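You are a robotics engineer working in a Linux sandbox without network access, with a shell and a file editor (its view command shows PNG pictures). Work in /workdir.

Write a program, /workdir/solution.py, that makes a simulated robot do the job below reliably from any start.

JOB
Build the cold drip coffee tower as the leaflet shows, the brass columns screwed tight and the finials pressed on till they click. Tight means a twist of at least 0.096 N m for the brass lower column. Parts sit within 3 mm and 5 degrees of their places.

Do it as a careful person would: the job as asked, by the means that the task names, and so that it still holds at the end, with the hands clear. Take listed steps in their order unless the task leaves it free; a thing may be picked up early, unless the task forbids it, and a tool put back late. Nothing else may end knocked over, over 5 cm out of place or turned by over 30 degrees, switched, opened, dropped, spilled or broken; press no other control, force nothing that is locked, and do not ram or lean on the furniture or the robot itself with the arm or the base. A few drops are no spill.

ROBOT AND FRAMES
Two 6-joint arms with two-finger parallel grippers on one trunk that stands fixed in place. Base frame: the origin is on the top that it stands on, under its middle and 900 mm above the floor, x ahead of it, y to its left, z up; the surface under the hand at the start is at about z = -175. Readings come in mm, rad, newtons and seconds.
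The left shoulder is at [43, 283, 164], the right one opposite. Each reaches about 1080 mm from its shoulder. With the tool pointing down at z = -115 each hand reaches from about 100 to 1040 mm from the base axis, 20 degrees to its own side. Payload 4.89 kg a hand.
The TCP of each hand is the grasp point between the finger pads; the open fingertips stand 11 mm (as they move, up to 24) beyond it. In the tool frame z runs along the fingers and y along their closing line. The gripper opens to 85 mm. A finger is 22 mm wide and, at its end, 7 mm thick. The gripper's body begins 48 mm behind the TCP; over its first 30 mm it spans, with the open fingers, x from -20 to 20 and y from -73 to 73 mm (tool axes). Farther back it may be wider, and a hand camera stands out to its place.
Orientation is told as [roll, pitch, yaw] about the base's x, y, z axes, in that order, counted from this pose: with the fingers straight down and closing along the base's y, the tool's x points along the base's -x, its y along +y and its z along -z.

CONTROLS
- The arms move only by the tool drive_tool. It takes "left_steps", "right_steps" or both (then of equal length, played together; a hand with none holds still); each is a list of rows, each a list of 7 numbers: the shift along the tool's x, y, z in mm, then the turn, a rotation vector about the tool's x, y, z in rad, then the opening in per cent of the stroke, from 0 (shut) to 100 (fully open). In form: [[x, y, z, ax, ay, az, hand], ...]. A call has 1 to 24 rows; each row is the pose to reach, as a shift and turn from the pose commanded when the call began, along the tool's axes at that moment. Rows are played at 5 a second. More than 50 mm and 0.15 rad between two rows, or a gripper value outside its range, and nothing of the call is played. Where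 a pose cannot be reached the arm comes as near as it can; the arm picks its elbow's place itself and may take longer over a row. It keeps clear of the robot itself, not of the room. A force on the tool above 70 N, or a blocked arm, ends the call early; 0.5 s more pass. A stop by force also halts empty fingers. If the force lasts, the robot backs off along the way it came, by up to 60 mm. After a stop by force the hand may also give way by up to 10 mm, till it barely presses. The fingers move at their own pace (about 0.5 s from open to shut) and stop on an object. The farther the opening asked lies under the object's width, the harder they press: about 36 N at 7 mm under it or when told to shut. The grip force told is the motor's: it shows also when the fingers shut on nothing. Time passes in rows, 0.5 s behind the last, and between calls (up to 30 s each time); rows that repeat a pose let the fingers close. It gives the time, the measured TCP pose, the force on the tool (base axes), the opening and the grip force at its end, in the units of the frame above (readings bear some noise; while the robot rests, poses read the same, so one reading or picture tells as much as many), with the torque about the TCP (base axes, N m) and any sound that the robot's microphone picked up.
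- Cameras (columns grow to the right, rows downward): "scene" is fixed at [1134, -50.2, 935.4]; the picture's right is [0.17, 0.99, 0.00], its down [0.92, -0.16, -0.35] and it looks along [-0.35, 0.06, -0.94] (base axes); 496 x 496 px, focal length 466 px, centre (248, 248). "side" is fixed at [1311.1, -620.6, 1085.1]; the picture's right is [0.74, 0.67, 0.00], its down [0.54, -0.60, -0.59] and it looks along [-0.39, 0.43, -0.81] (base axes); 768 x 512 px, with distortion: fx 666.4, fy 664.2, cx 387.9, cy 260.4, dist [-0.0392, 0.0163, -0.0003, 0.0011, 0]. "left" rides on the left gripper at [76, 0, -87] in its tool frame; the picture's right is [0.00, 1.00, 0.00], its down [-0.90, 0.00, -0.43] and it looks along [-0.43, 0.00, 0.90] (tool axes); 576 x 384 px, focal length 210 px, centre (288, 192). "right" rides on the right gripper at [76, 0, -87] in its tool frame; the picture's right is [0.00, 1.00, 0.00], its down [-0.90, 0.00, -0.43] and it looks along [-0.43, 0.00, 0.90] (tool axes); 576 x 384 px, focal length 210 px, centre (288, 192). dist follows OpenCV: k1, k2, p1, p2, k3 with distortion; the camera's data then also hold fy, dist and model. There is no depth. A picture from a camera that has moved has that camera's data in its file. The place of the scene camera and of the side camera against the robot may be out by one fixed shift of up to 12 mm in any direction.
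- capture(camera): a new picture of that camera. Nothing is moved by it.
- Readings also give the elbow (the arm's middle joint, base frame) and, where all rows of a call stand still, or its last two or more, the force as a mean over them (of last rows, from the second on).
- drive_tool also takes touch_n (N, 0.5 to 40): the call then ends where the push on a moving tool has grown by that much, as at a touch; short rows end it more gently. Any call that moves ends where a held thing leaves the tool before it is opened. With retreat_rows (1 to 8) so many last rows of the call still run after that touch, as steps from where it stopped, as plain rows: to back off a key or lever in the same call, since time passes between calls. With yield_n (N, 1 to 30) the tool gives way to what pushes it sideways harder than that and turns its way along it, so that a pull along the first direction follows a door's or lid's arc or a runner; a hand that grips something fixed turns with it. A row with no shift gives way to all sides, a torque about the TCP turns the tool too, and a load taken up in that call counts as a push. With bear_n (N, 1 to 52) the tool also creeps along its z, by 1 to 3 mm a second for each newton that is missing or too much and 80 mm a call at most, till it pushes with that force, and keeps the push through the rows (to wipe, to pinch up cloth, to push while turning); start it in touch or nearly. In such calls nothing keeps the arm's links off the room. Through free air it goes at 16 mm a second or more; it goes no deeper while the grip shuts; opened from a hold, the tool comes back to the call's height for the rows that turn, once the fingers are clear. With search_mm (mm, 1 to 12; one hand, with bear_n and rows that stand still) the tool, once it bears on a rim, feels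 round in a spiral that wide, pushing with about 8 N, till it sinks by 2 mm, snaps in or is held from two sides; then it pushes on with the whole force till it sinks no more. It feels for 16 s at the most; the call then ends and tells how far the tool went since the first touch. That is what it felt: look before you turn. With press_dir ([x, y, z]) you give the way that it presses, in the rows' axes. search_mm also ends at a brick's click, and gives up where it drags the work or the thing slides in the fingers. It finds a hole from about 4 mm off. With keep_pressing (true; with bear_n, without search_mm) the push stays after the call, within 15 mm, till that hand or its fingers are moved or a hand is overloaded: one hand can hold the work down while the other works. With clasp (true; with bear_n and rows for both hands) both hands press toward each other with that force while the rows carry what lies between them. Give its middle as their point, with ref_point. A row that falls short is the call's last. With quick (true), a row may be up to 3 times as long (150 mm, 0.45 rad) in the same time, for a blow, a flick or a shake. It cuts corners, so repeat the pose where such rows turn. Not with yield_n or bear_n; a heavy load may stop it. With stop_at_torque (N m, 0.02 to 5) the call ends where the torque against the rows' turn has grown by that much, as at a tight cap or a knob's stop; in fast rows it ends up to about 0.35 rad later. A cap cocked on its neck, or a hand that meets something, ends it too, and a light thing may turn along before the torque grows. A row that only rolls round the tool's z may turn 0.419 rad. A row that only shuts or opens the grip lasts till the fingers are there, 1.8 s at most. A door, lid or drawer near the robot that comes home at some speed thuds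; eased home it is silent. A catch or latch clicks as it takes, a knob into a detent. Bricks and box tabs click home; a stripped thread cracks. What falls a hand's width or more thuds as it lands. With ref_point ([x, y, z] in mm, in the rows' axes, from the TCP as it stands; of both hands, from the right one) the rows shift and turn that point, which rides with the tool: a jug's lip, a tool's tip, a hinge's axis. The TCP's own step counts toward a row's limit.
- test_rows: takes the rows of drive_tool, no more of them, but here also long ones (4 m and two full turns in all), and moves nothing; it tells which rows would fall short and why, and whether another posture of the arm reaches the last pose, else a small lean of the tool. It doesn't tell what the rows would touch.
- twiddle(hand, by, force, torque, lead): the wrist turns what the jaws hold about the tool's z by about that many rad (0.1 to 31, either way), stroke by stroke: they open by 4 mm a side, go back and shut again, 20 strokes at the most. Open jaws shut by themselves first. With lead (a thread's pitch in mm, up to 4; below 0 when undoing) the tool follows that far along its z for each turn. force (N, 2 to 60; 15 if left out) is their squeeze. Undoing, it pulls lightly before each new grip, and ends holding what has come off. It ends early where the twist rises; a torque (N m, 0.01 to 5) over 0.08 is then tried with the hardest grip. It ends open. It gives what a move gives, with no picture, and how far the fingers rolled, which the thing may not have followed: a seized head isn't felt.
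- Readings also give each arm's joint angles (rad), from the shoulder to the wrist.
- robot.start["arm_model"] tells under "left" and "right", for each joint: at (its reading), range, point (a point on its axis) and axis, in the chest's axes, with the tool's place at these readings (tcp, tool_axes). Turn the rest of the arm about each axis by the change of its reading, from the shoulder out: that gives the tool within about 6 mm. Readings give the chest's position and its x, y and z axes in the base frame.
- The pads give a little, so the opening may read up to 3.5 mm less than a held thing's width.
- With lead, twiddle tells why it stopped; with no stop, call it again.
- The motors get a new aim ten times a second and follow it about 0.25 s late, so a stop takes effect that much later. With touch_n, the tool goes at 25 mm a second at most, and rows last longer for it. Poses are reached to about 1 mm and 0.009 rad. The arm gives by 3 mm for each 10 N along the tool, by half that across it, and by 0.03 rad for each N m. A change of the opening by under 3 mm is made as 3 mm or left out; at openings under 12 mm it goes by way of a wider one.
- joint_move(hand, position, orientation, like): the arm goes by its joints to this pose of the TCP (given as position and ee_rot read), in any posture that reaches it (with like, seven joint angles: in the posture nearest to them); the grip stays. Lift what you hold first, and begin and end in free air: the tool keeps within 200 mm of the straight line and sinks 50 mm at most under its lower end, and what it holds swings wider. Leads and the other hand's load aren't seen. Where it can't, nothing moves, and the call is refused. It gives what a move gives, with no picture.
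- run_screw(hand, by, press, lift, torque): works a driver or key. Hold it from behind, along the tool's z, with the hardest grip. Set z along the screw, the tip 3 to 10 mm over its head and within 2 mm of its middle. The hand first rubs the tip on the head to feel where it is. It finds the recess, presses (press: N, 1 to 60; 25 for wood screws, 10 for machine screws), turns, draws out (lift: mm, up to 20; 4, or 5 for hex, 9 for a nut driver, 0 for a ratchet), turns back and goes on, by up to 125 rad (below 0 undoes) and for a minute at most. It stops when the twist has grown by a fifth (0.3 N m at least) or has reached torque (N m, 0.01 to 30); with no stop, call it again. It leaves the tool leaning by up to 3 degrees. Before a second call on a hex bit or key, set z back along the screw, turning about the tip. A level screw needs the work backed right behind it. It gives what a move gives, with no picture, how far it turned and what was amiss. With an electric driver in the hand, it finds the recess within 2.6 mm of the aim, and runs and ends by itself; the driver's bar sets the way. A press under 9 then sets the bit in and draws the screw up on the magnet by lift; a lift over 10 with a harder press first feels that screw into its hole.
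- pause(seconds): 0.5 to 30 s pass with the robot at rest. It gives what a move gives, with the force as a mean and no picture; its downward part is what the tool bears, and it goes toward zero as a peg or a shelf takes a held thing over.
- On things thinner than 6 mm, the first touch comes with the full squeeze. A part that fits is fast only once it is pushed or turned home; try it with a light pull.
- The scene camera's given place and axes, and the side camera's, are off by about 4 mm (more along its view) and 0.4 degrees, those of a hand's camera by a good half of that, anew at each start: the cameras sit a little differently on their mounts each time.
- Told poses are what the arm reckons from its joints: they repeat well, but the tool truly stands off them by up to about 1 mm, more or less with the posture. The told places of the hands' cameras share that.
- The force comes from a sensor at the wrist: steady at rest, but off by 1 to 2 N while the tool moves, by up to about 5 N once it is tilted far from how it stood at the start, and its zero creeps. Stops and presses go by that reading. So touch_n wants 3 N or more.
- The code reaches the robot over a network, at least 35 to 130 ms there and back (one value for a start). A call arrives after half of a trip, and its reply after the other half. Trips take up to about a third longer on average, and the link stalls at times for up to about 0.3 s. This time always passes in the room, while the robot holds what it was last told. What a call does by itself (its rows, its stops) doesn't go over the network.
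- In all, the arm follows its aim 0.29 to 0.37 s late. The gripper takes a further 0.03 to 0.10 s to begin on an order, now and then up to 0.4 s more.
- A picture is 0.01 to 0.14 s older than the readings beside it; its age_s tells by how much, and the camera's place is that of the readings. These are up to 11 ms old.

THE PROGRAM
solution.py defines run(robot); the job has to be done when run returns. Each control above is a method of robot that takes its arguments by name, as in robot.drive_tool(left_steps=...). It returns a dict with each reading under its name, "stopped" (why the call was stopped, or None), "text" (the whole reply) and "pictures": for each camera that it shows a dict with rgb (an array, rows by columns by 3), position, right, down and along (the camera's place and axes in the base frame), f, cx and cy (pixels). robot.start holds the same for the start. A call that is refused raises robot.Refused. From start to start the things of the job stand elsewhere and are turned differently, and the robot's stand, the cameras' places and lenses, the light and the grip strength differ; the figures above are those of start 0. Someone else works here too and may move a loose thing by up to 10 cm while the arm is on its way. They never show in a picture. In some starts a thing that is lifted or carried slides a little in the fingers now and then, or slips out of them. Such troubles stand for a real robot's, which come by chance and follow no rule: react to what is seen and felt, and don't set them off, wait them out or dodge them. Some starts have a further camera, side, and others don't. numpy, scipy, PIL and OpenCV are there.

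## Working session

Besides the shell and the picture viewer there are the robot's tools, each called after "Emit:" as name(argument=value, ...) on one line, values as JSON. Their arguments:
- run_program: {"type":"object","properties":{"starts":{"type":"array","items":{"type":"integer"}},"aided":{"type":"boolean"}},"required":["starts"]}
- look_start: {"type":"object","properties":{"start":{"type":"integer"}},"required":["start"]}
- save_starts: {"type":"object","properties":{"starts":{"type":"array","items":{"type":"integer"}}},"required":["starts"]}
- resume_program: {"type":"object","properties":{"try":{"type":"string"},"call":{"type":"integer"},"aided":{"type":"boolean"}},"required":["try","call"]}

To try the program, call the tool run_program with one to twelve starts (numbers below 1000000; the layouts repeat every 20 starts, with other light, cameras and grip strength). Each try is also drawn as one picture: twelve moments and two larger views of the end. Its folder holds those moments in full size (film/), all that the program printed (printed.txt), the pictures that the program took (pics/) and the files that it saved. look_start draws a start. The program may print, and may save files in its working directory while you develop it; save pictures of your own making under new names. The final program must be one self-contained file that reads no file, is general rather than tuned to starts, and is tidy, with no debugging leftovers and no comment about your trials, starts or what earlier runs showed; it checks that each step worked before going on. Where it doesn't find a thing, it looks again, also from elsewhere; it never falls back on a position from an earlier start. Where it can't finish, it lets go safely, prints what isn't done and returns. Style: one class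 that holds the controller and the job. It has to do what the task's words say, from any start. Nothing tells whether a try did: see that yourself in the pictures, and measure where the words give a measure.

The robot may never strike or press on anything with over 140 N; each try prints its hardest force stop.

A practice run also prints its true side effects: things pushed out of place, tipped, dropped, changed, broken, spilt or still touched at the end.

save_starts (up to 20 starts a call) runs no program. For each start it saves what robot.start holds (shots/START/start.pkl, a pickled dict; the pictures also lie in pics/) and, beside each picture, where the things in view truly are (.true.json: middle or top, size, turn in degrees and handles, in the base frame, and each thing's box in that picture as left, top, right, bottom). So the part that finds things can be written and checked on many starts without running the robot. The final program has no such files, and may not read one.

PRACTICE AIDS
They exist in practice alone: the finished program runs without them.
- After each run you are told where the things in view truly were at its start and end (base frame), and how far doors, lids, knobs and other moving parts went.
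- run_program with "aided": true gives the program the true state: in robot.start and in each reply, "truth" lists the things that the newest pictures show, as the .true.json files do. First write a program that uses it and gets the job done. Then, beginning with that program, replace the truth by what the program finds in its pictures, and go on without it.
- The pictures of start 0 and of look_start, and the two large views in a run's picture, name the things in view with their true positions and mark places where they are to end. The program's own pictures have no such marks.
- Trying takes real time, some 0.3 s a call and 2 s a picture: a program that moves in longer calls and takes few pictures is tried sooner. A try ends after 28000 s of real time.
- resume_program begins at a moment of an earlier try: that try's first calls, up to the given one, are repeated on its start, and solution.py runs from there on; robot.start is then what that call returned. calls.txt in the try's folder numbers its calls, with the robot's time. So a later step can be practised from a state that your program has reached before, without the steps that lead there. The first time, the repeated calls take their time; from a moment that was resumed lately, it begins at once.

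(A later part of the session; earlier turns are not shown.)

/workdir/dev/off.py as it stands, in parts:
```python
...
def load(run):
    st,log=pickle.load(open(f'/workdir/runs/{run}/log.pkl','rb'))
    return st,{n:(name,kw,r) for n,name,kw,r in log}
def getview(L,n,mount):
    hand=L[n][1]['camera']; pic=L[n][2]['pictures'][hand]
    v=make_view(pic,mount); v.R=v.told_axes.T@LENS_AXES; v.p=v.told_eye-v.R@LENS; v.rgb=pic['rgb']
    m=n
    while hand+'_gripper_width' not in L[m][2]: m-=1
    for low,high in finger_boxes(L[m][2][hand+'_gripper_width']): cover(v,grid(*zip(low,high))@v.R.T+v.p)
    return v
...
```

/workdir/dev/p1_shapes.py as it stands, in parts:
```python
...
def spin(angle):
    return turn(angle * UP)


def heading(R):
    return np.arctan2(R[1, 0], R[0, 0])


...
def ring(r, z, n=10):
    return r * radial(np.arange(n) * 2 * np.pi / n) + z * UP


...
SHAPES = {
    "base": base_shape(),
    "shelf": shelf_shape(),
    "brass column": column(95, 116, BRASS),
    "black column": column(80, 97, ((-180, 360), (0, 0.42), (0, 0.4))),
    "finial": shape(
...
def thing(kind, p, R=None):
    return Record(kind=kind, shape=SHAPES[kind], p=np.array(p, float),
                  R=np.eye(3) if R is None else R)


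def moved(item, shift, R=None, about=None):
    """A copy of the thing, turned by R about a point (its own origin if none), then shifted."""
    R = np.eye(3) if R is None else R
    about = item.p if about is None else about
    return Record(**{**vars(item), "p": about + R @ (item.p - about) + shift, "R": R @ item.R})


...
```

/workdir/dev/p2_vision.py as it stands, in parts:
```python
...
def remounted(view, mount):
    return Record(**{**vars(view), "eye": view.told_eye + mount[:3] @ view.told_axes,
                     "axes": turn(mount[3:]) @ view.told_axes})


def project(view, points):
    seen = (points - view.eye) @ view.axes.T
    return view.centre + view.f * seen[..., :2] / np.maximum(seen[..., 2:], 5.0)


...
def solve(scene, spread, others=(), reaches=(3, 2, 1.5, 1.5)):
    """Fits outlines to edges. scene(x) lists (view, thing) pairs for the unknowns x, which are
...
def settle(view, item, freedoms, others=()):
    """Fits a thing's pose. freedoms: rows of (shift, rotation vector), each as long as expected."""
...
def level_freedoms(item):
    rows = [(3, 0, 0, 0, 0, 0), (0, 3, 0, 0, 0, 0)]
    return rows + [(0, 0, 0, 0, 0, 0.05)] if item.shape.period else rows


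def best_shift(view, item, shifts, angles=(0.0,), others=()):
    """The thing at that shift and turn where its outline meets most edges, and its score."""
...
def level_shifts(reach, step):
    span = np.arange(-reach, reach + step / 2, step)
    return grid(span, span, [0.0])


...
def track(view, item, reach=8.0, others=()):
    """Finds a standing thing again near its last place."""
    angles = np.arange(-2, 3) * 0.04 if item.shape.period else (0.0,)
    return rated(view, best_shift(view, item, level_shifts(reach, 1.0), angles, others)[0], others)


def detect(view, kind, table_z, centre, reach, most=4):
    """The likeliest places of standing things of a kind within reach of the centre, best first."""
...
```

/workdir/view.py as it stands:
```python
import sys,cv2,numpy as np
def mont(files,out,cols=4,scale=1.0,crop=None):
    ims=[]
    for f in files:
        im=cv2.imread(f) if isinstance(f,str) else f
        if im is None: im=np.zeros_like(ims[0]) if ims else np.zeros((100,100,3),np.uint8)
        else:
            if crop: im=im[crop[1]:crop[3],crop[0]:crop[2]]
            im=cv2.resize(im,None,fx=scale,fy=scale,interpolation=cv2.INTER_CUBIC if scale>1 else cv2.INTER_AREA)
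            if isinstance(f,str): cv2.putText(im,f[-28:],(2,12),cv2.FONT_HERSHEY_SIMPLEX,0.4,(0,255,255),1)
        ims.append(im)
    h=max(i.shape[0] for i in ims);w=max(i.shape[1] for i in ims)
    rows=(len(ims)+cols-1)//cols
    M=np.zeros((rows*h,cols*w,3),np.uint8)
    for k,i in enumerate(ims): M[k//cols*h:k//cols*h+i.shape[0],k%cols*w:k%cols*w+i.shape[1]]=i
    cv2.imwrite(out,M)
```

```bash
cd /workdir; ls runs/010_start9; ls runs/010_start9/film; grep -h "calibrated" -A1 runs/010_start*/printed.txt | grep -v "^--" | grep -v pic | grep -v "step 1" | cut -c1-200; for s in 3 5 6 7 8 9 10 11 12 14; do tail -1 runs/010_start$s/printed.txt; grep -- "--- step 19" runs/010_start$s/printed.txt; done
```

```text
calls.txt
film
film.png
log.pkl
pics
printed.txt
solution.py
state102.pkl
state119.pkl
state136.pkl
state152.pkl
state170.pkl
state186.pkl
state202.pkl
state218.pkl
state22.pkl
state234.pkl
state260.pkl
state292.pkl
state323.pkl
state356.pkl
state373.pkl
state390.pkl
state43.pkl
state61.pkl
state79.pkl
00_0s.png
01_20s.png
02_39s.png
03_57s.png
04_153s.png
05_253s.png
06_380s.png
07_447s.png
08_522s.png
09_614s.png
10_718s.png
11_831s.png
right calibrated [-5.4610e-01  1.5278e+00  3.6141e+00 -1.6000e-03  4.0000e-04  4.9000e-03
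 -4.1750e-01 -9.3340e-01  1.6943e+00  1.4300e-02] 0.8687454677302393
left calibrated [ 1.8923e+00  2.2720e+00 -5.3485e+00 -2.9000e-03 -1.1100e-02  1.5600e-02
 -1.9888e+00  2.4940e-01  8.5490e-01  2.8600e-02] 0.7045936395759718
left calibrated [ 2.0932e+00  2.2791e+00 -5.8864e+00 -1.8000e-03 -1.0300e-02  1.3400e-02
 -2.2308e+00  3.6610e-01  1.3804e+00  2.5800e-02] 0.7043847241867044
left calibrated [ 3.6734e+00  9.2170e-01 -4.6241e+00  5.0000e-04 -2.8000e-03  6.4000e-03
 -3.0817e+00  3.6730e-01 -2.8700e-02  1.3900e-02] 0.7729196050775741
right calibrated [-0.3189 -1.5019 -1.3867  0.0029 -0.003  -0.0059 -0.1886  1.5337  0.2723
 -0.005 ] 0.9094176851186196
left calibrated [ 2.7856e+00 -5.3660e-01 -3.6783e+00  6.0000e-04 -1.5000e-03  2.0000e-04
 -2.8723e+00  1.9710e-01  7.1340e-01  4.2000e-03] 0.8906474820143885
right calibrated [ 1.4609e+00  6.0510e-01  1.6638e+00  6.8000e-03  1.1000e-03 -1.8000e-03
  2.2807e+00 -1.7012e+00  6.5140e-01 -3.0000e-04] 0.8876889848812095
left calibrated [-1.3832 -2.6435 -0.6939 -0.006   0.     -0.004  -0.5771 -3.8825 -0.5406
 -0.0044] 0.8980755523877405
right calibrated [-1.6460e+00  1.6930e-01  9.7870e-01 -3.3000e-03 -1.5000e-03  1.7000e-03
 -1.4272e+00 -7.3770e-01  8.7270e-01  1.0000e-04] 0.8233190271816881
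left calibrated [ 1.3425e+00 -3.7510e-01 -7.2481e+00 -1.2000e-03  1.6000e-03  5.3000e-03
 -6.2720e-01 -1.2664e+00  1.0294e+00  7.9000e-03] 0.5844972067039106
left calibrated [ 8.7970e-01  6.0960e-01 -6.7854e+00 -1.5000e-03 -1.0000e-04 -3.9000e-03
 -5.7550e-01 -1.1849e+00  2.3887e+00 -2.8000e-03] 0.507703081232493
left calibrated [-6.4530e-01 -9.2510e-01 -7.6422e+00 -5.3000e-03 -6.0000e-04  5.7000e-03
 -2.2058e+00 -2.9135e+00  3.8320e-01  5.4000e-03] 0.6559665038381018
right calibrated [-4.9690e-01 -2.1500e-02  4.0147e+00 -1.4000e-03 -6.8000e-03 -5.0000e-04
  1.5601e+00 -1.3372e+00  9.5020e-01 -2.8000e-03] 0.8848396501457726
left calibrated [ 2.5464e+00 -8.3600e-01  2.3856e+00  4.8000e-03  2.7000e-03  1.8000e-03
 -1.6728e+00  1.9775e+00 -4.7490e-01  1.7000e-03] 0.9046931407942238
right calibrated [-1.5777e+00 -6.3500e-01 -5.0418e+00  1.3000e-03  1.5000e-03 -7.0000e-04
 -1.9226e+00  1.5202e+00  1.0607e+00 -6.3000e-03] 0.9146953405017921
left calibrated [-4.2621e+00  1.7772e+00 -8.3220e-01  3.2000e-03 -2.9000e-03  4.0000e-04
  4.8545e+00  7.1900e-02 -8.2610e-01  2.0000e-04] 0.8997134670487106
right calibrated [-1.4275e+00 -3.8973e+00  7.2836e+00  1.8300e-02  1.0000e-03 -2.0400e-02
 -1.3264e+00 -2.4185e+00 -2.6149e+00 -5.9000e-03] 0.6128560993425858
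right calibrated [-1.5704e+00 -3.1618e+00  5.7693e+00  1.7900e-02 -4.0000e-04 -1.8800e-02
 -3.3740e-01 -3.0844e+00 -1.4367e+00 -2.0300e-02] 0.5881924198250729
right calibrated [-2.0017e+00 -2.6035e+00  5.6828e+00  1.5500e-02 -2.8000e-03 -1.7600e-02
 -6.1300e-01 -3.2349e+00 -1.1117e+00 -2.1000e-02] 0.6010248901903368
right calibrated [-1.8560e+00  9.8790e-01  6.9140e-01  2.7000e-03 -1.5000e-03 -3.7000e-03
 -5.0490e-01 -2.1006e+00  7.3440e-01 -4.3000e-03] 0.9041666666666667
left calibrated [-3.4900e-02  1.4751e+00  1.3260e-01  2.7000e-03 -2.1000e-03 -1.4000e-03
  4.9050e-01  1.8205e+00 -7.5800e-02  4.0000e-04] 0.9027972027972028
right calibrated [ 1.3420e+00  1.9396e+00  4.0965e+00 -6.0000e-04 -1.0000e-03  9.0000e-04
  2.4135e+00 -2.8504e+00  2.3180e-01 -2.3000e-03] 0.8935860058309038
left calibrated [-4.161e-01 -9.854e-01 -7.852e-01  1.900e-03 -2.000e-04 -2.400e-03
 -1.944e-01 -8.859e-01  3.510e-02 -4.800e-03] 0.8581765557163531
right calibrated [-1.3533e+00  1.5535e+00 -8.2303e+00 -1.0000e-04 -3.2000e-03 -1.0000e-03
  9.0980e-01  8.1170e-01  2.7400e-01 -6.5000e-03] 0.9042553191489362
left calibrated [ 3.6780e-01 -1.1470e+00  1.8239e+00 -1.0000e-03  2.1000e-03 -4.7000e-03
 -5.5620e-01 -1.1660e-01 -3.1910e-01 -5.4000e-03] 0.8931407942238268
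right calibrated [ 1.0134e+00  2.7699e+00  1.5073e+00 -5.6000e-03 -3.0000e-04  1.3000e-03
  2.0217e+00 -1.3469e+00  9.5110e-01  1.6000e-03] 0.9137562366357804
left calibrated [-1.5046e+00  5.7790e-01  1.3038e+00 -4.4000e-03  2.0000e-03  2.7000e-03
  1.9765e+00 -6.6110e-01 -9.1000e-01  1.8000e-03] 0.873758865248227
right calibrated [-1.0349e+00 -1.5684e+00  1.4110e+00  4.5000e-03  9.0000e-04 -2.7000e-03
 -7.2610e-01 -4.3010e-01  1.7100e-02 -2.6000e-03] 0.88125
left calibrated [ 2.7830e-01  1.9107e+00  1.4554e+00 -5.0000e-04 -8.0000e-04 -8.0000e-04
  5.9370e-01  2.1072e+00  3.5500e-01 -7.0000e-04] 0.8153310104529616
--- end call 408 real 1528 Fri Jan  1 20:51:15 2027 Fri Jan  1 21:16:43 2027
--- step 19 call 390 t 803.7 real 1486 cpu 22
--- end call 397 real 1504 Fri Jan  1 20:51:10 2027 Fri Jan  1 21:16:14 2027
--- step 19 call 379 t 795.2 real 1459 cpu 23
--- end call 393 real 1495 Fri Jan  1 20:50:19 2027 Fri Jan  1 21:15:14 2027
--- step 19 call 375 t 763.8 real 1451 cpu 20
--- end call 393 real 1589 Fri Jan  1 20:49:26 2027 Fri Jan  1 21:15:55 2027
--- step 19 call 375 t 793.1 real 1540 cpu 18
--- end call 408 real 1583 Fri Jan  1 20:50:17 2027 Fri Jan  1 21:16:40 2027
--- step 19 call 386 t 806.1 real 1533 cpu 23
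--- end call 408 real 1599 Fri Jan  1 20:49:27 2027 Fri Jan  1 21:16:05 2027
--- step 19 call 390 t 801.9 real 1554 cpu 19
--- end call 413 real 1573 Fri Jan  1 20:51:11 2027 Fri Jan  1 21:17:24 2027
--- step 19 call 395 t 824.1 real 1528 cpu 20
--- end call 393 real 1522 Fri Jan  1 20:49:28 2027 Fri Jan  1 21:14:50 2027
--- step 19 call 375 t 775.8 real 1480 cpu 18
--- end call 393 real 1573 Fri Jan  1 20:50:19 2027 Fri Jan  1 21:16:32 2027
--- step 19 call 375 t 797.3 real 1526 cpu 20
--- end call 393 real 1568 Fri Jan  1 20:49:26 2027 Fri Jan  1 21:15:33 2027
--- step 19 call 375 t 789.9 real 1521 cpu 19
```

```bash
cd /workdir; cat > dev/t_cal.py <<'EOF'
exec(open('/workdir/dev/off.py').read())
import glob,time
def calsets():
    for run in sorted(glob.glob('/workdir/runs/010_*'))+sorted(glob.glob('/workdir/runs/009_*')):
        name=run.split('/')[-1]
        st,L=load(name)
        txt=open(run+'/printed.txt').read().split('--- step')[0].split('\n')
        pics=[]
        for l in txt:
            if 'pic #' in l: pics.append(int(l.split('#')[1]))
            if 'calibrated' in l:
                yield name,l.split()[0],[getview(L,n,np.zeros(6)) for n in pics[-5:]],st
                pics=[]
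if __name__=='__main__':
    sets=[]
    for name,hand,views,st in calsets():
        eye=views[0].eye
        base=detect(views[0],'base',-175,eye+[50,0,0],240,3)[0]
        tr=[t for t in st.get('truth',[]) if 'base' in t['name']]
        sets.append((name,hand,views,base,tr))
    pickle.dump(sets,open('/tmp/calsets.pkl','wb'))
    print(len(sets)); print(sets[0][4])
EOF
python3 dev/t_cal.py
```

```text
33
[{'name': 'coffee tower base', 'centre': [713.0, -51.0, -159.0], 'size': [164.0, 164.0, 32.0], 'yaw': 41.0, 'tilt': 0, 'foot_top_z': [-175.0, -143.0]}]
```

```bash
cd /workdir; cat > dev/t_cal2.py <<'EOF'
exec(open('/workdir/dev/off.py').read())
import time
sets=pickle.load(open('/tmp/calsets.pkl','rb'))
for name,hand,views,base,tr in sets:
    base.shape=SHAPES['base']
    t0=time.time()
    res=[]
    for depth in (-8,-4,0,4,8):
        m0=np.array([0,0,depth,0,0,0.])
        # each view on its own
        own=[track(remounted(v,m0),base) for v in views[1:]]
        b=thing('base',np.mean([o.p for o in own],axis=0),spin(np.angle(np.mean([np.exp(1j*heading(o.R)) for o in own]))))
        def scene(x):
            item=moved(b,x[6:9],spin(x[9]))
            return [(remounted(v,m0+x[:6]),item) for v in views]
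        spread=[2.5]*3+[0.005]*3+[5,5,1.0,0.05]
        x,share=solve(scene,spread,reaches=(4,3,2,1.5,1.5))
        res.append((share,m0+x[:6],scene(x)[0][1]))
    best=max(res,key=lambda r:r[0])
    print(name,hand,[round(float(r[0]),2) for r in res],best[1][:3].round(1),(best[1][3:]*1000).round(1),(best[2].p-tr[0]['centre']+[0,0,16]).round(1) if tr else '',round(time.time()-t0,1))
EOF
python3 dev/t_cal2.py
```

```text
010_start10 right [0.43, 0.61, 0.87, 0.87, 0.86] [-0.5  1.5  3.7] [-1.7  0.4  4.8] [0.2 1.2 1.6] 2.8
010_start10 left [0.69, 0.71, 0.9, 0.65, 0.48] [ 4.5 -0.7 -3.5] [3.2 0.9 3. ] [-0.6  1.2  0.5] 2.8
010_start10 left [0.68, 0.7, 0.67, 0.81, 0.48] [ 4.2  0.2 -3.5] [0.3 1.9 1.8] [-0.9  0.7  1. ] 2.9
010_start10 left [0.68, 0.71, 0.71, 0.68, 0.48] [ 1.5 -0.3 -3.7] [4.1 4.3 0.1] [-0.3 -2.7  1. ] 2.8
010_start11 right [0.91, 0.91, 0.91, 0.91, 0.69] [-0.3 -1.5 -1.4] [ 2.9 -3.  -5.9] [-1.   0.5  0.3] 2.9
010_start11 left [0.66, 0.89, 0.89, 0.79, 0.55] [ 2.8 -0.5 -3.7] [ 0.6 -1.5  0.2] [-0.6 -0.7  1. ] 2.7
010_start12 right [0.61, 0.65, 0.88, 0.89, 0.89] [1.5 0.6 1.7] [ 6.7  1.2 -1.9] [-0.1 -0.   0.6] 2.6
010_start12 left [0.9, 0.9, 0.67, 0.67, 0.54] [-1.4 -2.6 -0.7] [-6. -0. -4.] [0.7 0.4 0.1] 2.8
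010_start13 right [0.82, 0.82, 0.82, 0.83, 0.83] [-1.6  0.2  1.1] [-3.6 -1.4  1.7] [0.9 0.2 0.8] 2.9
010_start13 left [0.85, 0.69, 0.47, 0.4, 0.41] [-0.9 -2.5 -8.2] [-1.5  1.2  2.6] [0.6 0.3 0.7] 2.8
010_start13 left [0.86, 0.83, 0.48, 0.44, 0.42] [-1.1 -2.8 -8.1] [-0.2 -0.4  2.8] [0.7 0.6 0.5] 2.7
010_start13 left [0.85, 0.82, 0.49, 0.4, 0.41] [-1.  -2.6 -8.1] [-1.6  1.3  2.8] [0.7 0.4 0.3] 2.8
010_start14 right [0.47, 0.89, 0.89, 0.89, 0.89] [-0.5 -0.   4. ] [-1.5 -6.8 -0.5] [-0.3  0.8  0.9] 2.6
010_start14 left [0.57, 0.9, 0.9, 0.91, 0.91] [ 2.5 -0.9  2.4] [4.8 2.7 1.8] [-0.4  0.8  0.4] 2.5
010_start3 right [0.92, 0.91, 0.91, 0.9, 0.47] [-1.6 -0.6 -5.1] [ 1.3  1.5 -0.7] [0.5 0.7 1.1] 2.6
010_start3 left [0.65, 0.65, 0.66, 0.9, 0.79] [-4.3  1.8 -0.8] [ 3.1 -3.   0.5] [0.1 0.6 0.2] 2.8
010_start4 right [0.4, 0.57, 0.62, 0.86, 0.86] [-2.   1.7  5.3] [ 3.5  1.5 -0.5] [0.5 0.3 0.7] 2.7
010_start4 right [0.35, 0.51, 0.61, 0.85, 0.85] [-1.7  2.1  4.8] [3.2 1.7 2.6] [0.6 0.4 1.4] 2.7
010_start4 right [0.36, 0.55, 0.62, 0.87, 0.87] [-2.1  2.6  4.7] [ 1.2  1.  -1.2] [0.4 0.4 1.5] 2.7
010_start5 right [0.67, 0.9, 0.9, 0.9, 0.9] [-1.9  1.   0.7] [ 2.6 -1.5 -3.7] [0.1 0.4 0.7] 2.6
010_start5 left [0.65, 0.9, 0.9, 0.9, 0.9] [-0.   1.5  0.1] [ 2.7 -2.1 -1.4] [0.1 0.2 0.7] 2.5
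010_start6 right [0.52, 0.63, 0.65, 0.89, 0.89] [1.4 1.9 4.1] [-0.7 -1.   0.8] [0.1 0.8 0.2] 2.6
010_start6 left [0.86, 0.85, 0.85, 0.85, 0.5] [-0.4 -1.  -0.9] [ 2.2 -0.2 -2.4] [-0.1  0.6  0.3] 2.6
010_start7 right [0.9, 0.9, 0.9, 0.6, 0.49] [-1.4  1.6 -8.3] [-0.1 -3.2 -1. ] [ 0.4 -0.3  0.3] 2.6
010_start7 left [0.89, 0.89, 0.89, 0.89, 0.89] [ 0.4 -1.2  1.9] [-1.   2.2 -4.7] [ 0.9  0.6 -0.1] 2.8
010_start8 right [0.66, 0.84, 0.91, 0.91, 0.91] [1.  2.8 1.5] [-5.6 -0.3  1.3] [ 1.  -0.2  0.9] 2.8
010_start8 left [0.87, 0.87, 0.87, 0.88, 0.84] [-1.5  0.6  1.3] [-4.5  1.9  2.8] [ 0.6  0.2 -0. ] 2.8
010_start9 right [0.88, 0.88, 0.88, 0.88, 0.88] [-1.  -1.6  1.4] [ 4.6  0.9 -2.7] [-0.9 -0.8  0. ] 2.6
010_start9 left [0.47, 0.81, 0.82, 0.82, 0.82] [0.3 1.9 1.4] [-0.5 -0.7 -0.8] [-0.4 -0.2  0.4] 2.6
009_start1 right [0.92, 0.92, 0.92, 0.91, 0.91] [-1.5  1.2 -1. ] [-0.3 -4.1 -1.1] [-1.1 -0.3  0.2] 2.4
009_start1 left [0.9, 0.9, 0.9, 0.9, 0.9] [-0.8 -0.7  0.1] [ 1.4 -2.9 -0.2] [-0.3  0.4 -0.4] 2.7
009_start2 right [0.48, 0.83, 0.83, 0.83, 0.83] [ 0.4 -1.9  1.8] [ 2.7  2.2 -7.2] [-0.1 -0.9  0.9] 2.5
009_start2 left [0.89, 0.89, 0.89, 0.88, 0.56] [-1.  -0.6 -1.8] [ 0.8 -0.1 -1.3] [-0.2 -0.3  0. ] 2.7
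```

```bash
cd /workdir; cat > dev/t_cal2.py <<'EOF'
exec(open('/workdir/dev/off.py').read())
import time
from scipy.optimize import least_squares
sets=pickle.load(open('/tmp/calsets.pkl','rb'))
def sight(view,base):
    ray=(base.p-view.eye)/np.linalg.norm(base.p-view.eye)
    fits=[]
    for depth in (-9,-3,3,9):
        it=best_shift(view,moved(base,depth*ray),level_shifts(10,1.0),np.arange(-2,3)*0.04)[0]
        fits.append(settle(view,it,level_freedoms(it)+[(*4*ray,0,0,0)]))
    return max(fits,key=lambda f:f[1])
for name,hand,views,base,tr in sets:
    base.shape=SHAPES['base']
    t0=time.time()
    own=[sight(v,base) for v in views]
    spread=np.array([2.5,2.5,4]+[0.004]*3+[8,8,1.0,0.05])
    def scene(x):
        item=moved(base,x[6:9],spin(x[9]))
        return [(remounted(v,x[:6]),item) for v in views]
    marks=ring(60,20,6)
    def res(x):
        return np.concatenate([(project(v,marks@it.R.T+it.p)-project(v0,marks@o.R.T+o.p)).ravel()*2 for (v,it),v0,(o,s) in zip(scene(x*spread),views,own)]+[x])
    x0=least_squares(res,np.zeros(10),loss='soft_l1').x*spread
    x,share=solve(lambda x:scene(x0+x),spread,reaches=(3,2,1.5,1.5))
    x=x+x0
    print(name,hand,[round(float(s),2) for o,s in own],round(share,2),x[:3].round(1),(x[3:6]*1000).round(1),(scene(x)[0][1].p-tr[0]['centre']+[0,0,16]).round(1) if tr else '',round(time.time()-t0,1))
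EOF
python3 dev/t_cal2.py
```

```text
010_start10 right [0.83, 0.93, 0.83, 0.88, 0.89] 0.87 [-0.5  1.5  3.6] [-1.7  0.3  5. ] [0.2 1.2 1.7] 2.2
010_start10 left [0.9, 0.93, 0.85, 0.91, 0.95] 0.9 [ 4.5 -0.7 -3.5] [3.3 0.9 3. ] [-0.6  1.2  0.5] 2.2
010_start10 left [0.87, 0.94, 0.86, 0.92, 0.93] 0.89 [ 4.7 -0.8 -3.8] [4.3 1.6 1. ] [-0.6  1.2  0.7] 2.2
010_start10 left [0.88, 0.92, 0.87, 0.91, 0.95] 0.91 [ 4.9 -0.4 -3.8] [3.  2.7 1.2] [-0.6  1.1  0.8] 2.2
010_start11 right [0.91, 0.92, 0.92, 0.89, 0.93] 0.91 [-0.3 -1.5 -1.4] [ 3. -3. -6.] [-1.   0.5  0.3] 2.2
010_start11 left [0.86, 0.91, 0.86, 0.89, 0.93] 0.89 [ 2.8 -0.5 -3.7] [ 0.7 -1.4  0.1] [-0.6 -0.7  1. ] 2.1
010_start12 right [0.82, 0.92, 0.92, 0.91, 0.9] 0.89 [1.5 0.6 1.7] [ 6.9  1.1 -1.9] [-0.1 -0.   0.7] 2.7
010_start12 left [0.86, 0.92, 0.93, 0.88, 0.93] 0.89 [-1.4 -2.6 -0.7] [-6.1 -0.  -4. ] [0.7 0.4 0.1] 2.4
010_start13 right [0.74, 0.91, 0.82, 0.83, 0.87] 0.82 [-1.7  0.2  1. ] [-3.6 -1.6  1.8] [0.9 0.2 0.9] 2.4
010_start13 left [0.79, 0.9, 0.81, 0.88, 0.89] 0.85 [-0.9 -2.5 -8.2] [-1.4  1.2  2.7] [0.6 0.3 0.8] 2.3
010_start13 left [0.83, 0.9, 0.83, 0.83, 0.91] 0.86 [-1.1 -2.8 -8.1] [-0.2 -0.4  2.9] [0.7 0.6 0.6] 2.4
010_start13 left [0.81, 0.89, 0.83, 0.84, 0.91] 0.85 [-1.  -2.6 -8.1] [-1.5  1.3  2.7] [0.7 0.4 0.3] 2.2
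010_start14 right [0.85, 0.91, 0.86, 0.92, 0.92] 0.89 [-0.5 -0.   4. ] [-1.5 -6.9 -0.5] [-0.3  0.8  0.9] 2.3
010_start14 left [0.88, 0.97, 0.85, 0.92, 0.92] 0.91 [ 2.6 -0.9  2.4] [4.9 2.8 1.8] [-0.4  0.8  0.4] 2.2
010_start3 right [0.88, 0.91, 0.94, 0.91, 0.94] 0.91 [-1.6 -0.6 -5.1] [ 1.4  1.5 -0.7] [0.5 0.7 1.1] 2.2
010_start3 left [0.87, 0.93, 0.9, 0.9, 0.92] 0.9 [-4.3  1.8 -0.8] [ 3.1 -3.1  0.5] [0.1 0.6 0.2] 2.3
010_start4 right [0.79, 0.91, 0.9, 0.89, 0.86] 0.86 [-2.   1.7  5.3] [ 3.5  1.4 -0.6] [0.5 0.3 0.7] 2.5
010_start4 right [0.75, 0.91, 0.89, 0.89, 0.88] 0.85 [-1.7  2.1  4.8] [3.3 1.8 2.7] [0.6 0.4 1.5] 2.4
010_start4 right [0.8, 0.92, 0.88, 0.89, 0.9] 0.87 [-2.   2.6  4.7] [ 1.1  1.2 -1.3] [0.4 0.4 1.6] 2.5
010_start5 right [0.89, 0.95, 0.85, 0.92, 0.94] 0.9 [-1.9  1.   0.7] [ 2.7 -1.5 -3.7] [0.1 0.4 0.7] 2.4
010_start5 left [0.87, 0.92, 0.9, 0.92, 0.92] 0.9 [-0.   1.5  0.1] [ 2.7 -2.1 -1.4] [0.1 0.2 0.7] 2.3
010_start6 right [0.88, 0.88, 0.91, 0.88, 0.92] 0.89 [1.4 1.9 4.1] [-0.7 -0.9  0.8] [0.1 0.8 0.2] 2.2
010_start6 left [0.76, 0.89, 0.8, 0.86, 0.9] 0.85 [-0.4 -1.  -0.8] [ 2.1 -0.3 -2.4] [-0.1  0.6  0.3] 2.2
010_start7 right [0.92, 0.92, 0.86, 0.92, 0.91] 0.9 [-1.4  1.6 -8.3] [-0.1 -3.3 -1. ] [ 0.4 -0.3  0.3] 2.3
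010_start7 left [0.84, 0.93, 0.89, 0.92, 0.94] 0.89 [ 0.4 -1.2  1.8] [-0.9  2.2 -4.9] [ 0.9  0.6 -0.1] 2.3
010_start8 right [0.87, 0.92, 0.89, 0.91, 0.94] 0.91 [1.  2.8 1.5] [-5.6 -0.4  1.3] [ 1.  -0.2  1. ] 2.1
010_start8 left [0.83, 0.92, 0.87, 0.9, 0.94] 0.87 [-1.5  0.6  1.3] [-4.6  1.9  2.9] [ 0.6  0.2 -0. ] 2.2
010_start9 right [0.88, 0.9, 0.88, 0.88, 0.89] 0.88 [-1.  -1.6  1.4] [ 4.6  0.9 -2.8] [-0.8 -0.8  0. ] 2.1
010_start9 left [0.75, 0.89, 0.81, 0.83, 0.88] 0.82 [0.3 2.  1.4] [-0.6 -0.9 -0.8] [-0.4 -0.2  0.4] 2.1
009_start1 right [0.91, 0.92, 0.91, 0.9, 0.93] 0.92 [-1.5  1.2 -1. ] [-0.4 -4.2 -1.1] [-1.1 -0.3  0.2] 2.1
009_start1 left [0.86, 0.93, 0.91, 0.91, 0.91] 0.9 [-0.8 -0.7  0.1] [ 1.5 -2.9 -0.2] [-0.3  0.4 -0.4] 2.2
009_start2 right [0.78, 0.88, 0.83, 0.86, 0.91] 0.83 [ 0.4 -1.9  1.8] [ 2.7  2.4 -7.6] [-0.1 -0.9  0.9] 2.2
009_start2 left [0.82, 0.9, 0.89, 0.9, 0.92] 0.89 [-1.  -0.6 -1.8] [ 0.9 -0.  -1.4] [-0.2 -0.3  0. ] 2.2
```

View /workdir/shots/0/pics/000_scene.png

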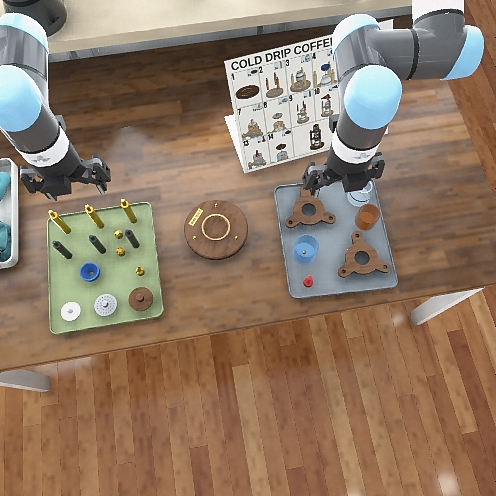

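```bash
cd /workdir; ls shots/0 shots/0/pics; ls runs/009_start1/pics | tr '\n' ' '; python3 -c "
import json
for s in range(20):
    t=json.load(open(f'shots/{s}/pics/000_scene.true.json'))
    t=t if isinstance(t,list) else t.get('things',t)
    print(s,[(x['name'],x.get('centre',x.get('top')),x['size'],x['yaw']) for x in t if 'tray' in x['name'] or 'base' in x['name']])
print([x['name'] for x in t])
"
```

```text
shots/0:
pics
start.pkl

shots/0/pics:
000_left.json
000_left.png
000_left.true.json
000_right.json
000_right.png
000_right.true.json
000_scene.json
000_scene.png
000_scene.true.json
000_side.json
000_side.png
000_side.true.json
000_left.json 000_left.png 000_right.json 000_right.png 000_scene.json 000_scene.png 000_side.json 000_side.png 003_right.json 003_right.png 006_right.json 006_right.png 008_right.json 008_right.png 011_right.json 011_right.png 013_right.json 013_right.png 017_left.json 017_left.png 020_left.json 020_left.png 022_left.json 022_left.png 025_left.json 025_left.png 027_left.json 027_left.png 031_right.json 031_right.png 034_right.json 034_right.png 039_right.json 039_right.png 044_right.json 044_right.png 046_right.json 046_right.png 051_right.json 051_right.png 055_right.json 055_right.png 065_right.json 065_right.png 067_right.json 067_right.png 072_right.json 072_right.png 075_right.json 075_right.png 086_right.json 086_right.png 088_right.json 088_right.png 090_right.json 090_right.png 093_right.json 093_right.png 095_right.json 095_right.png 097_right.json 097_right.png 099_right.json 099_right.png 0 [('coffee tower base', [669.0, -48.0, -159.0], [164.0, 164.0, 32.0], -40.0)]
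1 [('coffee tower base', [684.0, -48.0, -159.0], [164.0, 164.0, 32.0], -22.0)]
2 [('coffee tower base', [715.0, -118.0, -159.0], [164.0, 164.0, 32.0], 165.0)]
3 [('coffee tower base', [659.0, -76.0, -159.0], [164.0, 164.0, 32.0], 105.0)]
4 [('coffee tower base', [730.0, -69.0, -159.0], [164.0, 164.0, 32.0], 106.0)]
5 [('coffee tower base', [779.0, -84.0, -159.0], [164.0, 164.0, 32.0], -79.0)]
6 [('coffee tower base', [757.0, -57.0, -159.0], [164.0, 164.0, 32.0], 127.0)]
7 [('coffee tower base', [748.0, -54.0, -159.0], [164.0, 164.0, 32.0], 54.0)]
8 [('coffee tower base', [672.0, -100.0, -159.0], [164.0, 164.0, 32.0], -54.0)]
9 [('coffee tower base', [708.0, -86.0, -159.0], [164.0, 164.0, 32.0], -97.0)]
10 [('coffee tower base', [713.0, -51.0, -159.0], [164.0, 164.0, 32.0], 41.0)]
11 [('coffee tower base', [775.0, -89.0, -159.0], [164.0, 164.0, 32.0], 112.0)]
12 [('coffee tower base', [713.0, -73.0, -159.0], [164.0, 164.0, 32.0], -157.0)]
13 [('coffee tower base', [768.0, -15.0, -159.0], [164.0, 164.0, 32.0], -166.0)]
14 [('coffee tower base', [665.0, 1.0, -159.0], [164.0, 164.0, 32.0], 44.0)]
15 [('coffee tower base', [700.0, -113.0, -159.0], [164.0, 164.0, 32.0], 71.0)]
16 [('coffee tower base', [669.0, -132.0, -159.0], [164.0, 164.0, 32.0], -167.0)]
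17 [('coffee tower base', [770.0, -23.0, -159.0], [164.0, 164.0, 32.0], -59.0)]
18 [('coffee tower base', [758.0, -55.0, -159.0], [164.0, 164.0, 32.0], 37.0)]
19 [('coffee tower base', [769.0, -95.0, -159.0], [164.0, 164.0, 32.0], 89.0)]
['coffee tower base', 'small coffee carafe', 'carafe funnel', 'black upper column', 'black upper column', 'black upper column', 'walnut tower shelf', 'walnut tower shelf', 'amber grounds cup', 'white filter disc', 'steel drip spreader', 'blue water chamber', 'red drip valve', 'walnut chamber lid', 'brass lower column', 'brass lower column']
```

```bash
cd /workdir; python3 - <<'EOF'
import cv2,numpy as np
ims=[cv2.imread(f) for f in ['runs/009_start1/pics/031_right.png','runs/009_start1/pics/090_right.png']]
import glob
print(sorted(glob.glob('runs/010_start9/pics/*left.png'))[:12])
ims+= [cv2.imread(f) for f in [sorted(glob.glob('runs/010_start9/pics/*left.png'))[6], [g for g in sorted(glob.glob('runs/010_start9/pics/*right.png'))][-8]]]
cv2.imwrite('v/a.png',cv2.resize(np.vstack([np.hstack(ims[:2]),np.hstack(ims[2:])]),None,fx=1.5,fy=1.5,interpolation=cv2.INTER_CUBIC))
EOF
```

```text
['runs/010_start9/pics/000_left.png', 'runs/010_start9/pics/017_left.png', 'runs/010_start9/pics/020_left.png', 'runs/010_start9/pics/022_left.png', 'runs/010_start9/pics/025_left.png', 'runs/010_start9/pics/027_left.png', 'runs/010_start9/pics/100_left.png', 'runs/010_start9/pics/102_left.png', 'runs/010_start9/pics/106_left.png', 'runs/010_start9/pics/110_left.png', 'runs/010_start9/pics/121_left.png', 'runs/010_start9/pics/143_left.png']
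```

View /workdir/v/a.png

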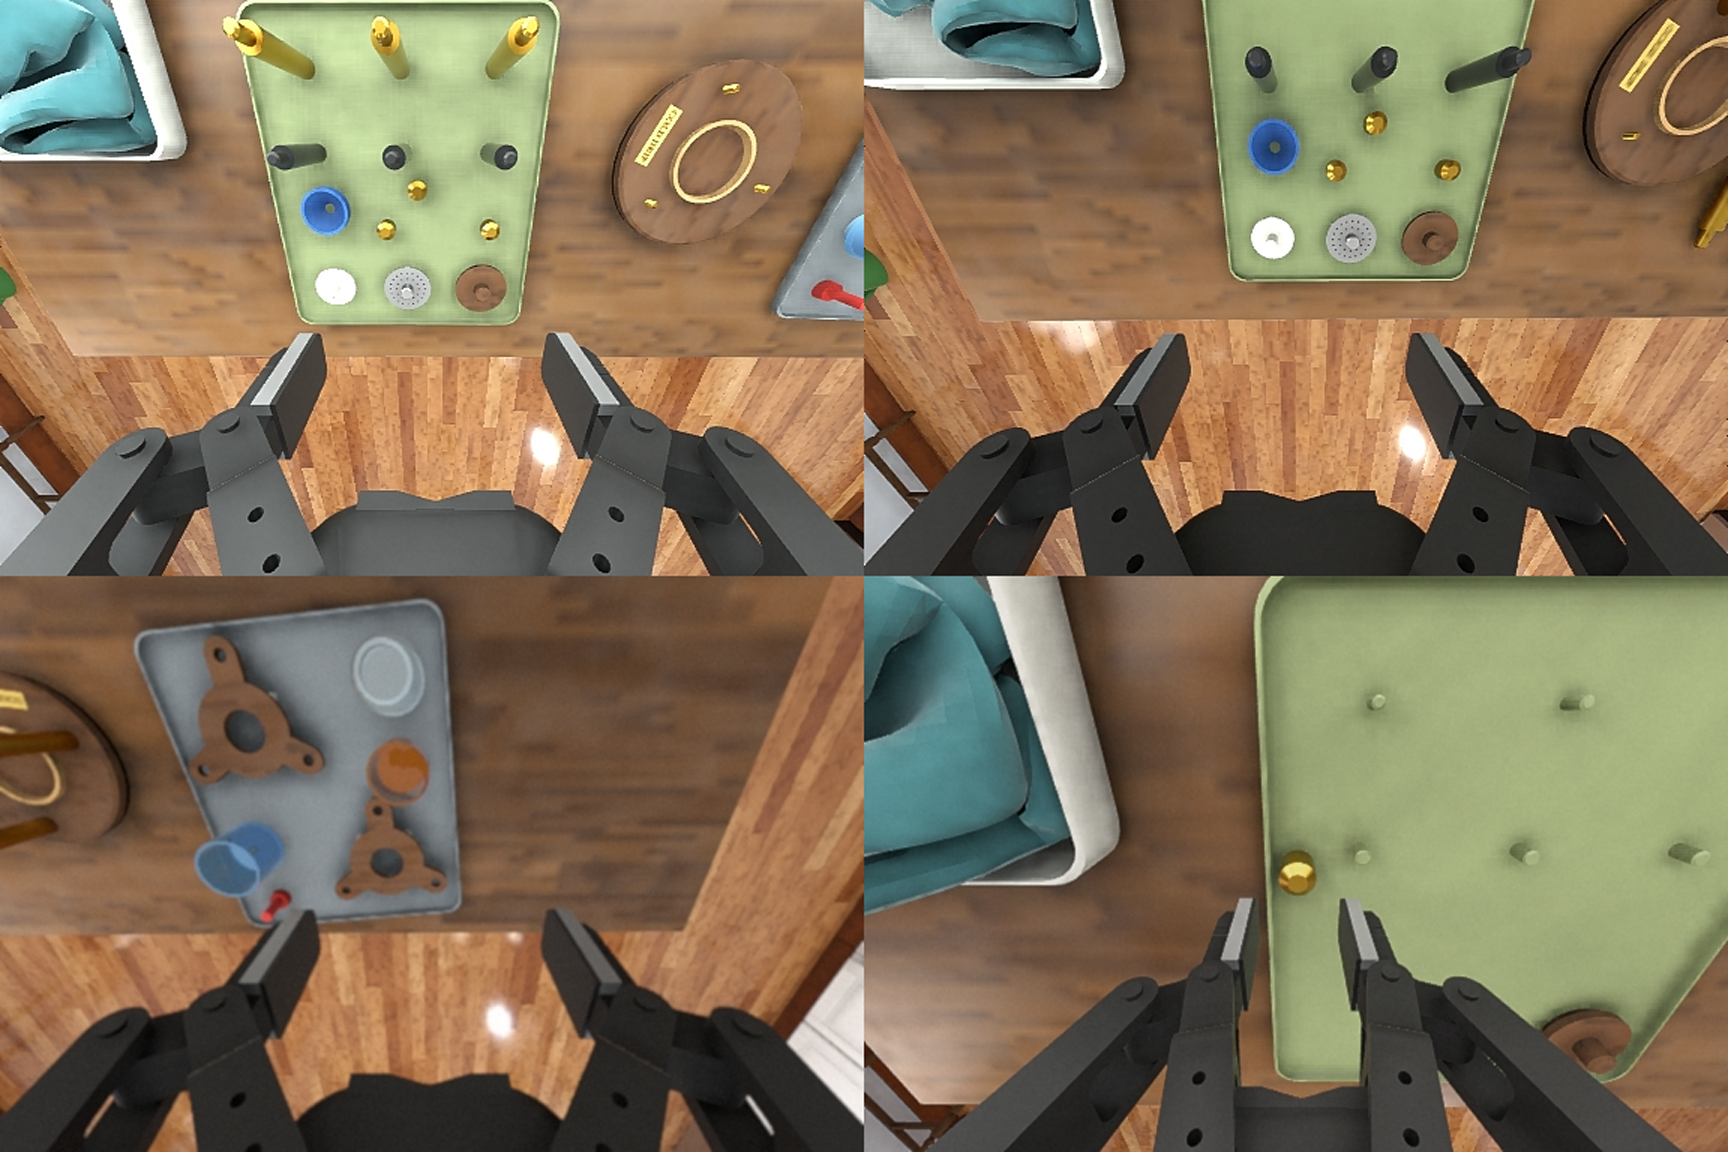

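```bash
cd /workdir; cat > dev/t_cent.py <<'EOF'
import pickle,sys,re,numpy as np,glob
for run in sys.argv[1:]:
    st,log=pickle.load(open(f'/workdir/runs/{run}/log.pkl','rb'))
    last={}
    for n,name,kw,r in log:
        for t in r.get('truth',[]) or []:
            if 'base' in t['name']: base=t
            last.setdefault(t['name'],[]).append((n,t))
    b=np.array(base['centre'][:2])
    out=[]
    for nm in ('small coffee carafe','carafe funnel','amber grounds cup','white filter disc','steel drip spreader','blue water chamber','red drip valve','walnut chamber lid'):
        t=last[nm][-1][1]; out.append('%s %s'%(nm.split()[-1][:4],(np.array(t['centre'][:2])-b).astype(int)))
    print(run,b,' '.join(out))
    f=glob.glob(f'/workdir/runs/{run}/debug.txt') or [f'/workdir/runs/{run}/printed.txt']
    steps=open(f[0]).read().split('--- step ')[1:]
    o=[]
    for s in steps:
        l=[x for x in s.split('\n') if x.startswith('  part')]
        if l:
            m=re.match(r'  part (\D+) \[(.*?)\] \[(.*?)\] (\S+) (\S+)',l[-1])
            o.append('%s[%s]%s'%(m[1][:4],','.join(m[3].split()),m[5]))
    print('   ',' '.join(o))
EOF
python3 dev/t_cent.py 010_start{3,5,6,7,8,9,10,11,12,14}
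```

```text
010_start3 [659. -76.] cara [-1  0] funn [-1  0] cup [1 1] disc [1 1] spre [0 1] cham [0 0] valv [1 1] lid [0 1]
    bras[-0.1,-0.1]0.87 bras[-0.3,0.]0.84 bras[0.,-0.2]0.9 cara[-0.9,0.6]0.91 funn[0.1,0.3]0.9 shel[-0.,0.3]0.72 cup[0.1,0.2]0.86 filt[0.1,0.1]0.97 spre[-0.6,0.5]0.78 blac[-0.2,-0.]0.77 blac[-0.2,-0.1]0.83 blac[0.2,0.]0.87 shel[-0.1,-0.]0.88 fini[0.2,1.1]0.86 fini[0.2,-0.1]0.91 fini[-0.1,0.1]0.83 cham[-0.5,0.4]0.89 valv[0.,0.5]0.7 lid[-0.6,0.2]0.7
010_start5 [779. -84.] cara [-2 -1] funn [-3 -1] cup [-1  0] disc [-2  0] spre [-1  1] cham [-1  0] valv [0 0] lid [-1  0]
    bras[0.1,-0.]0.92 bras[0.,-0.1]0.93 bras[-0.,-0.2]0.91 cara[-1.,-0.4]0.91 funn[-0.4,-0.1]0.91 shel[-0.2,-0.]0.91 cup[-0.3,0.1]0.93 filt[-0.6,-0.1]0.92 spre[-0.1,0.2]0.81 blac[0.,-0.]0.97 blac[-0.,-0.1]0.91 blac[-0.2,-0.2]0.91 shel[0.,0.]0.92 fini[-0.2,-0.2]0.97 fini[0.1,-0.1]0.95 fini[0.2,-0.1]0.91 cham[-0.2,0.2]0.93 valv[0.2,-0.]0.8 lid[-0.5,-0.1]0.71
010_start6 [758. -57.] cara [0 1] funn [0 1] cup [-1  2] disc [0 2] spre [-1  3] cham [0 1] valv [1 1] lid [0 1]
    bras[-0.1,-0.2]0.81 bras[-0.3,-0.3]0.93 bras[-0.1,-0.3]0.9 cara[0.2,0.2]0.64 funn[0.2,-0.3]0.89 shel[0.,0.4]0.75 cup[-0.2,0.3]0.88 filt[0.5,0.1]0.98 spre[-0.3,0.3]0.87 blac[0.2,-0.2]0.8 blac[0.3,0.2]0.85 blac[0.2,0.2]0.88 shel[-0.1,-0.1]0.81 fini[0.1,0.1]0.84 fini[-0.3,-0.2]0.9 fini[-0.2,0.2]0.9 cham[-0.2,0.]0.8 valv[-0.1,0.6]0.61 lid[-0.2,0.2]0.66
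010_start7 [748. -54.] cara [0 1] funn [0 0] cup [1 1] disc [2 1] spre [1 0] cham [0 0] valv [0 1] lid [1 0]
    bras[0.1,-0.4]0.83 bras[-0.,-0.2]0.9 bras[-0.2,0.1]0.83 cara[-0.2,0.1]0.95 funn[0.3,0.1]0.9 shel[-0.,0.1]0.88 cup[0.3,0.1]0.91 filt[0.9,-0.1]0.97 spre[0.1,-0.2]0.89 blac[-0.,0.1]0.8 blac[-0.1,-0.3]0.9 blac[0.1,-0.]0.92 shel[0.1,0.2]0.85 fini[-0.1,-0.]0.86 fini[-0.1,-0.1]0.91 fini[0.1,-0.5]0.9 cham[-0.,-0.1]0.9 valv[-0.1,0.3]0.75 lid[0.,-0.2]0.71
010_start8 [ 672. -100.] cara [-1  0] funn [-1  0] cup [0 0] disc [-1  0] spre [-1  0] cham [1 0] valv [2 1] lid [1 0]
    bras[-0.1,-0.1]0.79 bras[-0.1,-0.1]0.91 bras[-0.1,-0.1]0.9 cara[-0.4,0.4]0.79 funn[0.2,-0.1]0.91 shel[0.2,0.3]0.76 cup[-0.2,0.3]0.89 filt[-0.3,0.1]0.98 spre[-0.3,-0.2]0.85 blac[0.2,-0.]0.95 blac[-0.1,-0.1]0.72 blac[-0.1,-0.1]0.94 shel[0.1,0.2]0.77 fini[0.2,0.4]0.84 fini[0.2,0.2]0.91 fini[0.1,-0.3]0.9 cham[0.5,0.5]0.82 valv[-0.5,0.3]0.74 lid[-0.1,0.1]0.82
010_start9 [708. -86.] cara [-1  0] funn [-1  0] cup [0 0] disc [-1  0] spre [-1  0] cham [-1  0] valv [-1 -1] lid [-1  0]
    bras[0.3,-0.]0.85 bras[0.3,-0.5]0.77 bras[0.1,-0.1]0.88 cara[-0.4,-0.4]0.81 funn[-0.,-0.1]0.95 shel[0.5,0.3]0.66 cup[-0.2,0.]0.87 filt[-0.9,-0.2]0.97 spre[-0.2,0.]0.82 blac[0.5,-0.1]0.94 blac[-0.1,-0.2]0.93 blac[-0.,-0.5]0.87 shel[0.2,0.]0.71 fini[-0.1,-0.]0.95 fini[0.2,-0.]0.88 fini[4.3,0.5]0.79 cham[-0.2,-0.1]0.92 valv[-0.4,-0.8]0.59 lid[-0.4,-0.1]0.56
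010_start10 [713. -51.] cara [0 0] funn [1 0] cup [1 1] disc [1 1] spre [1 0] cham [1 1] valv [1 1] lid [1 0]
    bras[-0.1,-0.3]0.88 bras[-0.2,-0.5]0.77 bras[-0.2,-0.4]0.83 cara[0.2,0.4]0.91 funn[0.7,-0.3]0.85 shel[-0.,0.1]0.9 cup[0.,0.3]0.96 filt[0.1,0.1]0.94 spre[0.,0.]0.86 blac[-0.4,-0.1]0.89 blac[-0.1,-0.2]0.77 blac[0.3,0.]0.95 shel[0.1,0.1]0.84 fini[0.,0.6]0.72 fini[0.2,0.4]0.83 fini[0.2,-0.2]0.72 cham[-0.1,0.]0.97 valv[-0.1,0.8]0.75 lid[0.,-0.]0.58
010_start11 [775. -89.] cara [-1 -1] funn [-3 -1] cup [-2  1] disc [-2  1] spre [-3  0] cham [-1  0] valv [-1  0] lid [-1  0]
    bras[0.1,0.1]0.88 bras[0.1,-0.2]0.94 bras[0.1,-0.2]0.9 cara[-1.,-0.5]0.69 funn[-0.8,-0.1]0.9 shel[-0.1,-0.]0.8 cup[-0.4,0.2]0.97 filt[-0.1,0.3]0.88 spre[-0.9,-0.3]0.86 blac[-0.1,-0.]0.83 blac[0.,-0.3]0.97 blac[0.3,0.]0.96 shel[-0.1,-0.]0.88 fini[0.2,0.2]0.91 fini[0.4,-0.5]0.91 fini[-0.,0.3]0.91 cham[-0.3,-0.]0.95 valv[-0.7,-0.1]0.77 lid[-0.8,-0.1]0.76
010_start12 [714. -73.] cara [-1  0] funn [-2  0] cup [ 0 -1] disc [ 0 -1] spre [ 0 -1] cham [1 0] valv [1 0] lid [0 0]
    bras[-0.1,-0.5]0.81 bras[-0.1,-0.2]0.74 bras[-0.1,-0.3]0.89 cara[-0.9,-0.3]0.91 funn[-0.,-0.]0.92 shel[0.,-0.1]0.81 cup[-0.1,-0.4]0.87 filt[0.4,-0.4]0.81 spre[-0.1,-0.]0.83 blac[0.2,-0.1]0.9 blac[0.5,-0.1]0.93 blac[-0.2,0.2]0.74 shel[-0.,-0.2]0.81 fini[0.2,-0.6]0.9 fini[0.1,0.4]0.93 fini[-0.,-0.5]0.88 cham[-0.,0.]0.89 valv[0.5,0.1]0.86 lid[-0.6,-0.]0.73
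010_start14 [664.   1.] cara [0 1] funn [0 1] cup [1 1] disc [2 2] spre [0 1] cham [0 1] valv [0 2] lid [-1  1]
    bras[0.,-0.2]0.86 bras[0.1,-0.]0.77 bras[-0.1,0.1]0.77 cara[-0.2,0.3]0.91 funn[0.4,0.1]0.94 shel[-0.,0.]0.9 cup[-0.2,0.5]0.93 filt[1.2,0.4]0.91 spre[-0.,-0.1]0.82 blac[0.3,-0.]0.68 blac[-0.2,-0.1]0.81 blac[0.,-0.1]0.78 shel[0.2,-0.]0.93 fini[0.2,-0.5]0.74 fini[0.2,-0.7]0.81 fini[0.6,0.1]0.84 cham[-0.7,0.2]0.95 valv[0.,0.9]0.75 lid[-0.2,0.2]0.84
```

```bash
cd /workdir; python3 - <<'EOF'
import cv2,numpy as np,pickle
ims=[cv2.cvtColor(pickle.load(open(f'shots/{s}/start.pkl','rb'))['pictures']['scene']['rgb'],cv2.COLOR_RGB2BGR)[:400] for s in range(20)]
im=np.vstack([np.hstack(ims[5*r:5*r+5]) for r in range(4)])
cv2.imwrite('v/a.png',cv2.resize(im,None,fx=0.8,fy=0.8,interpolation=cv2.INTER_AREA))
EOF
```

```text
(no output)
```

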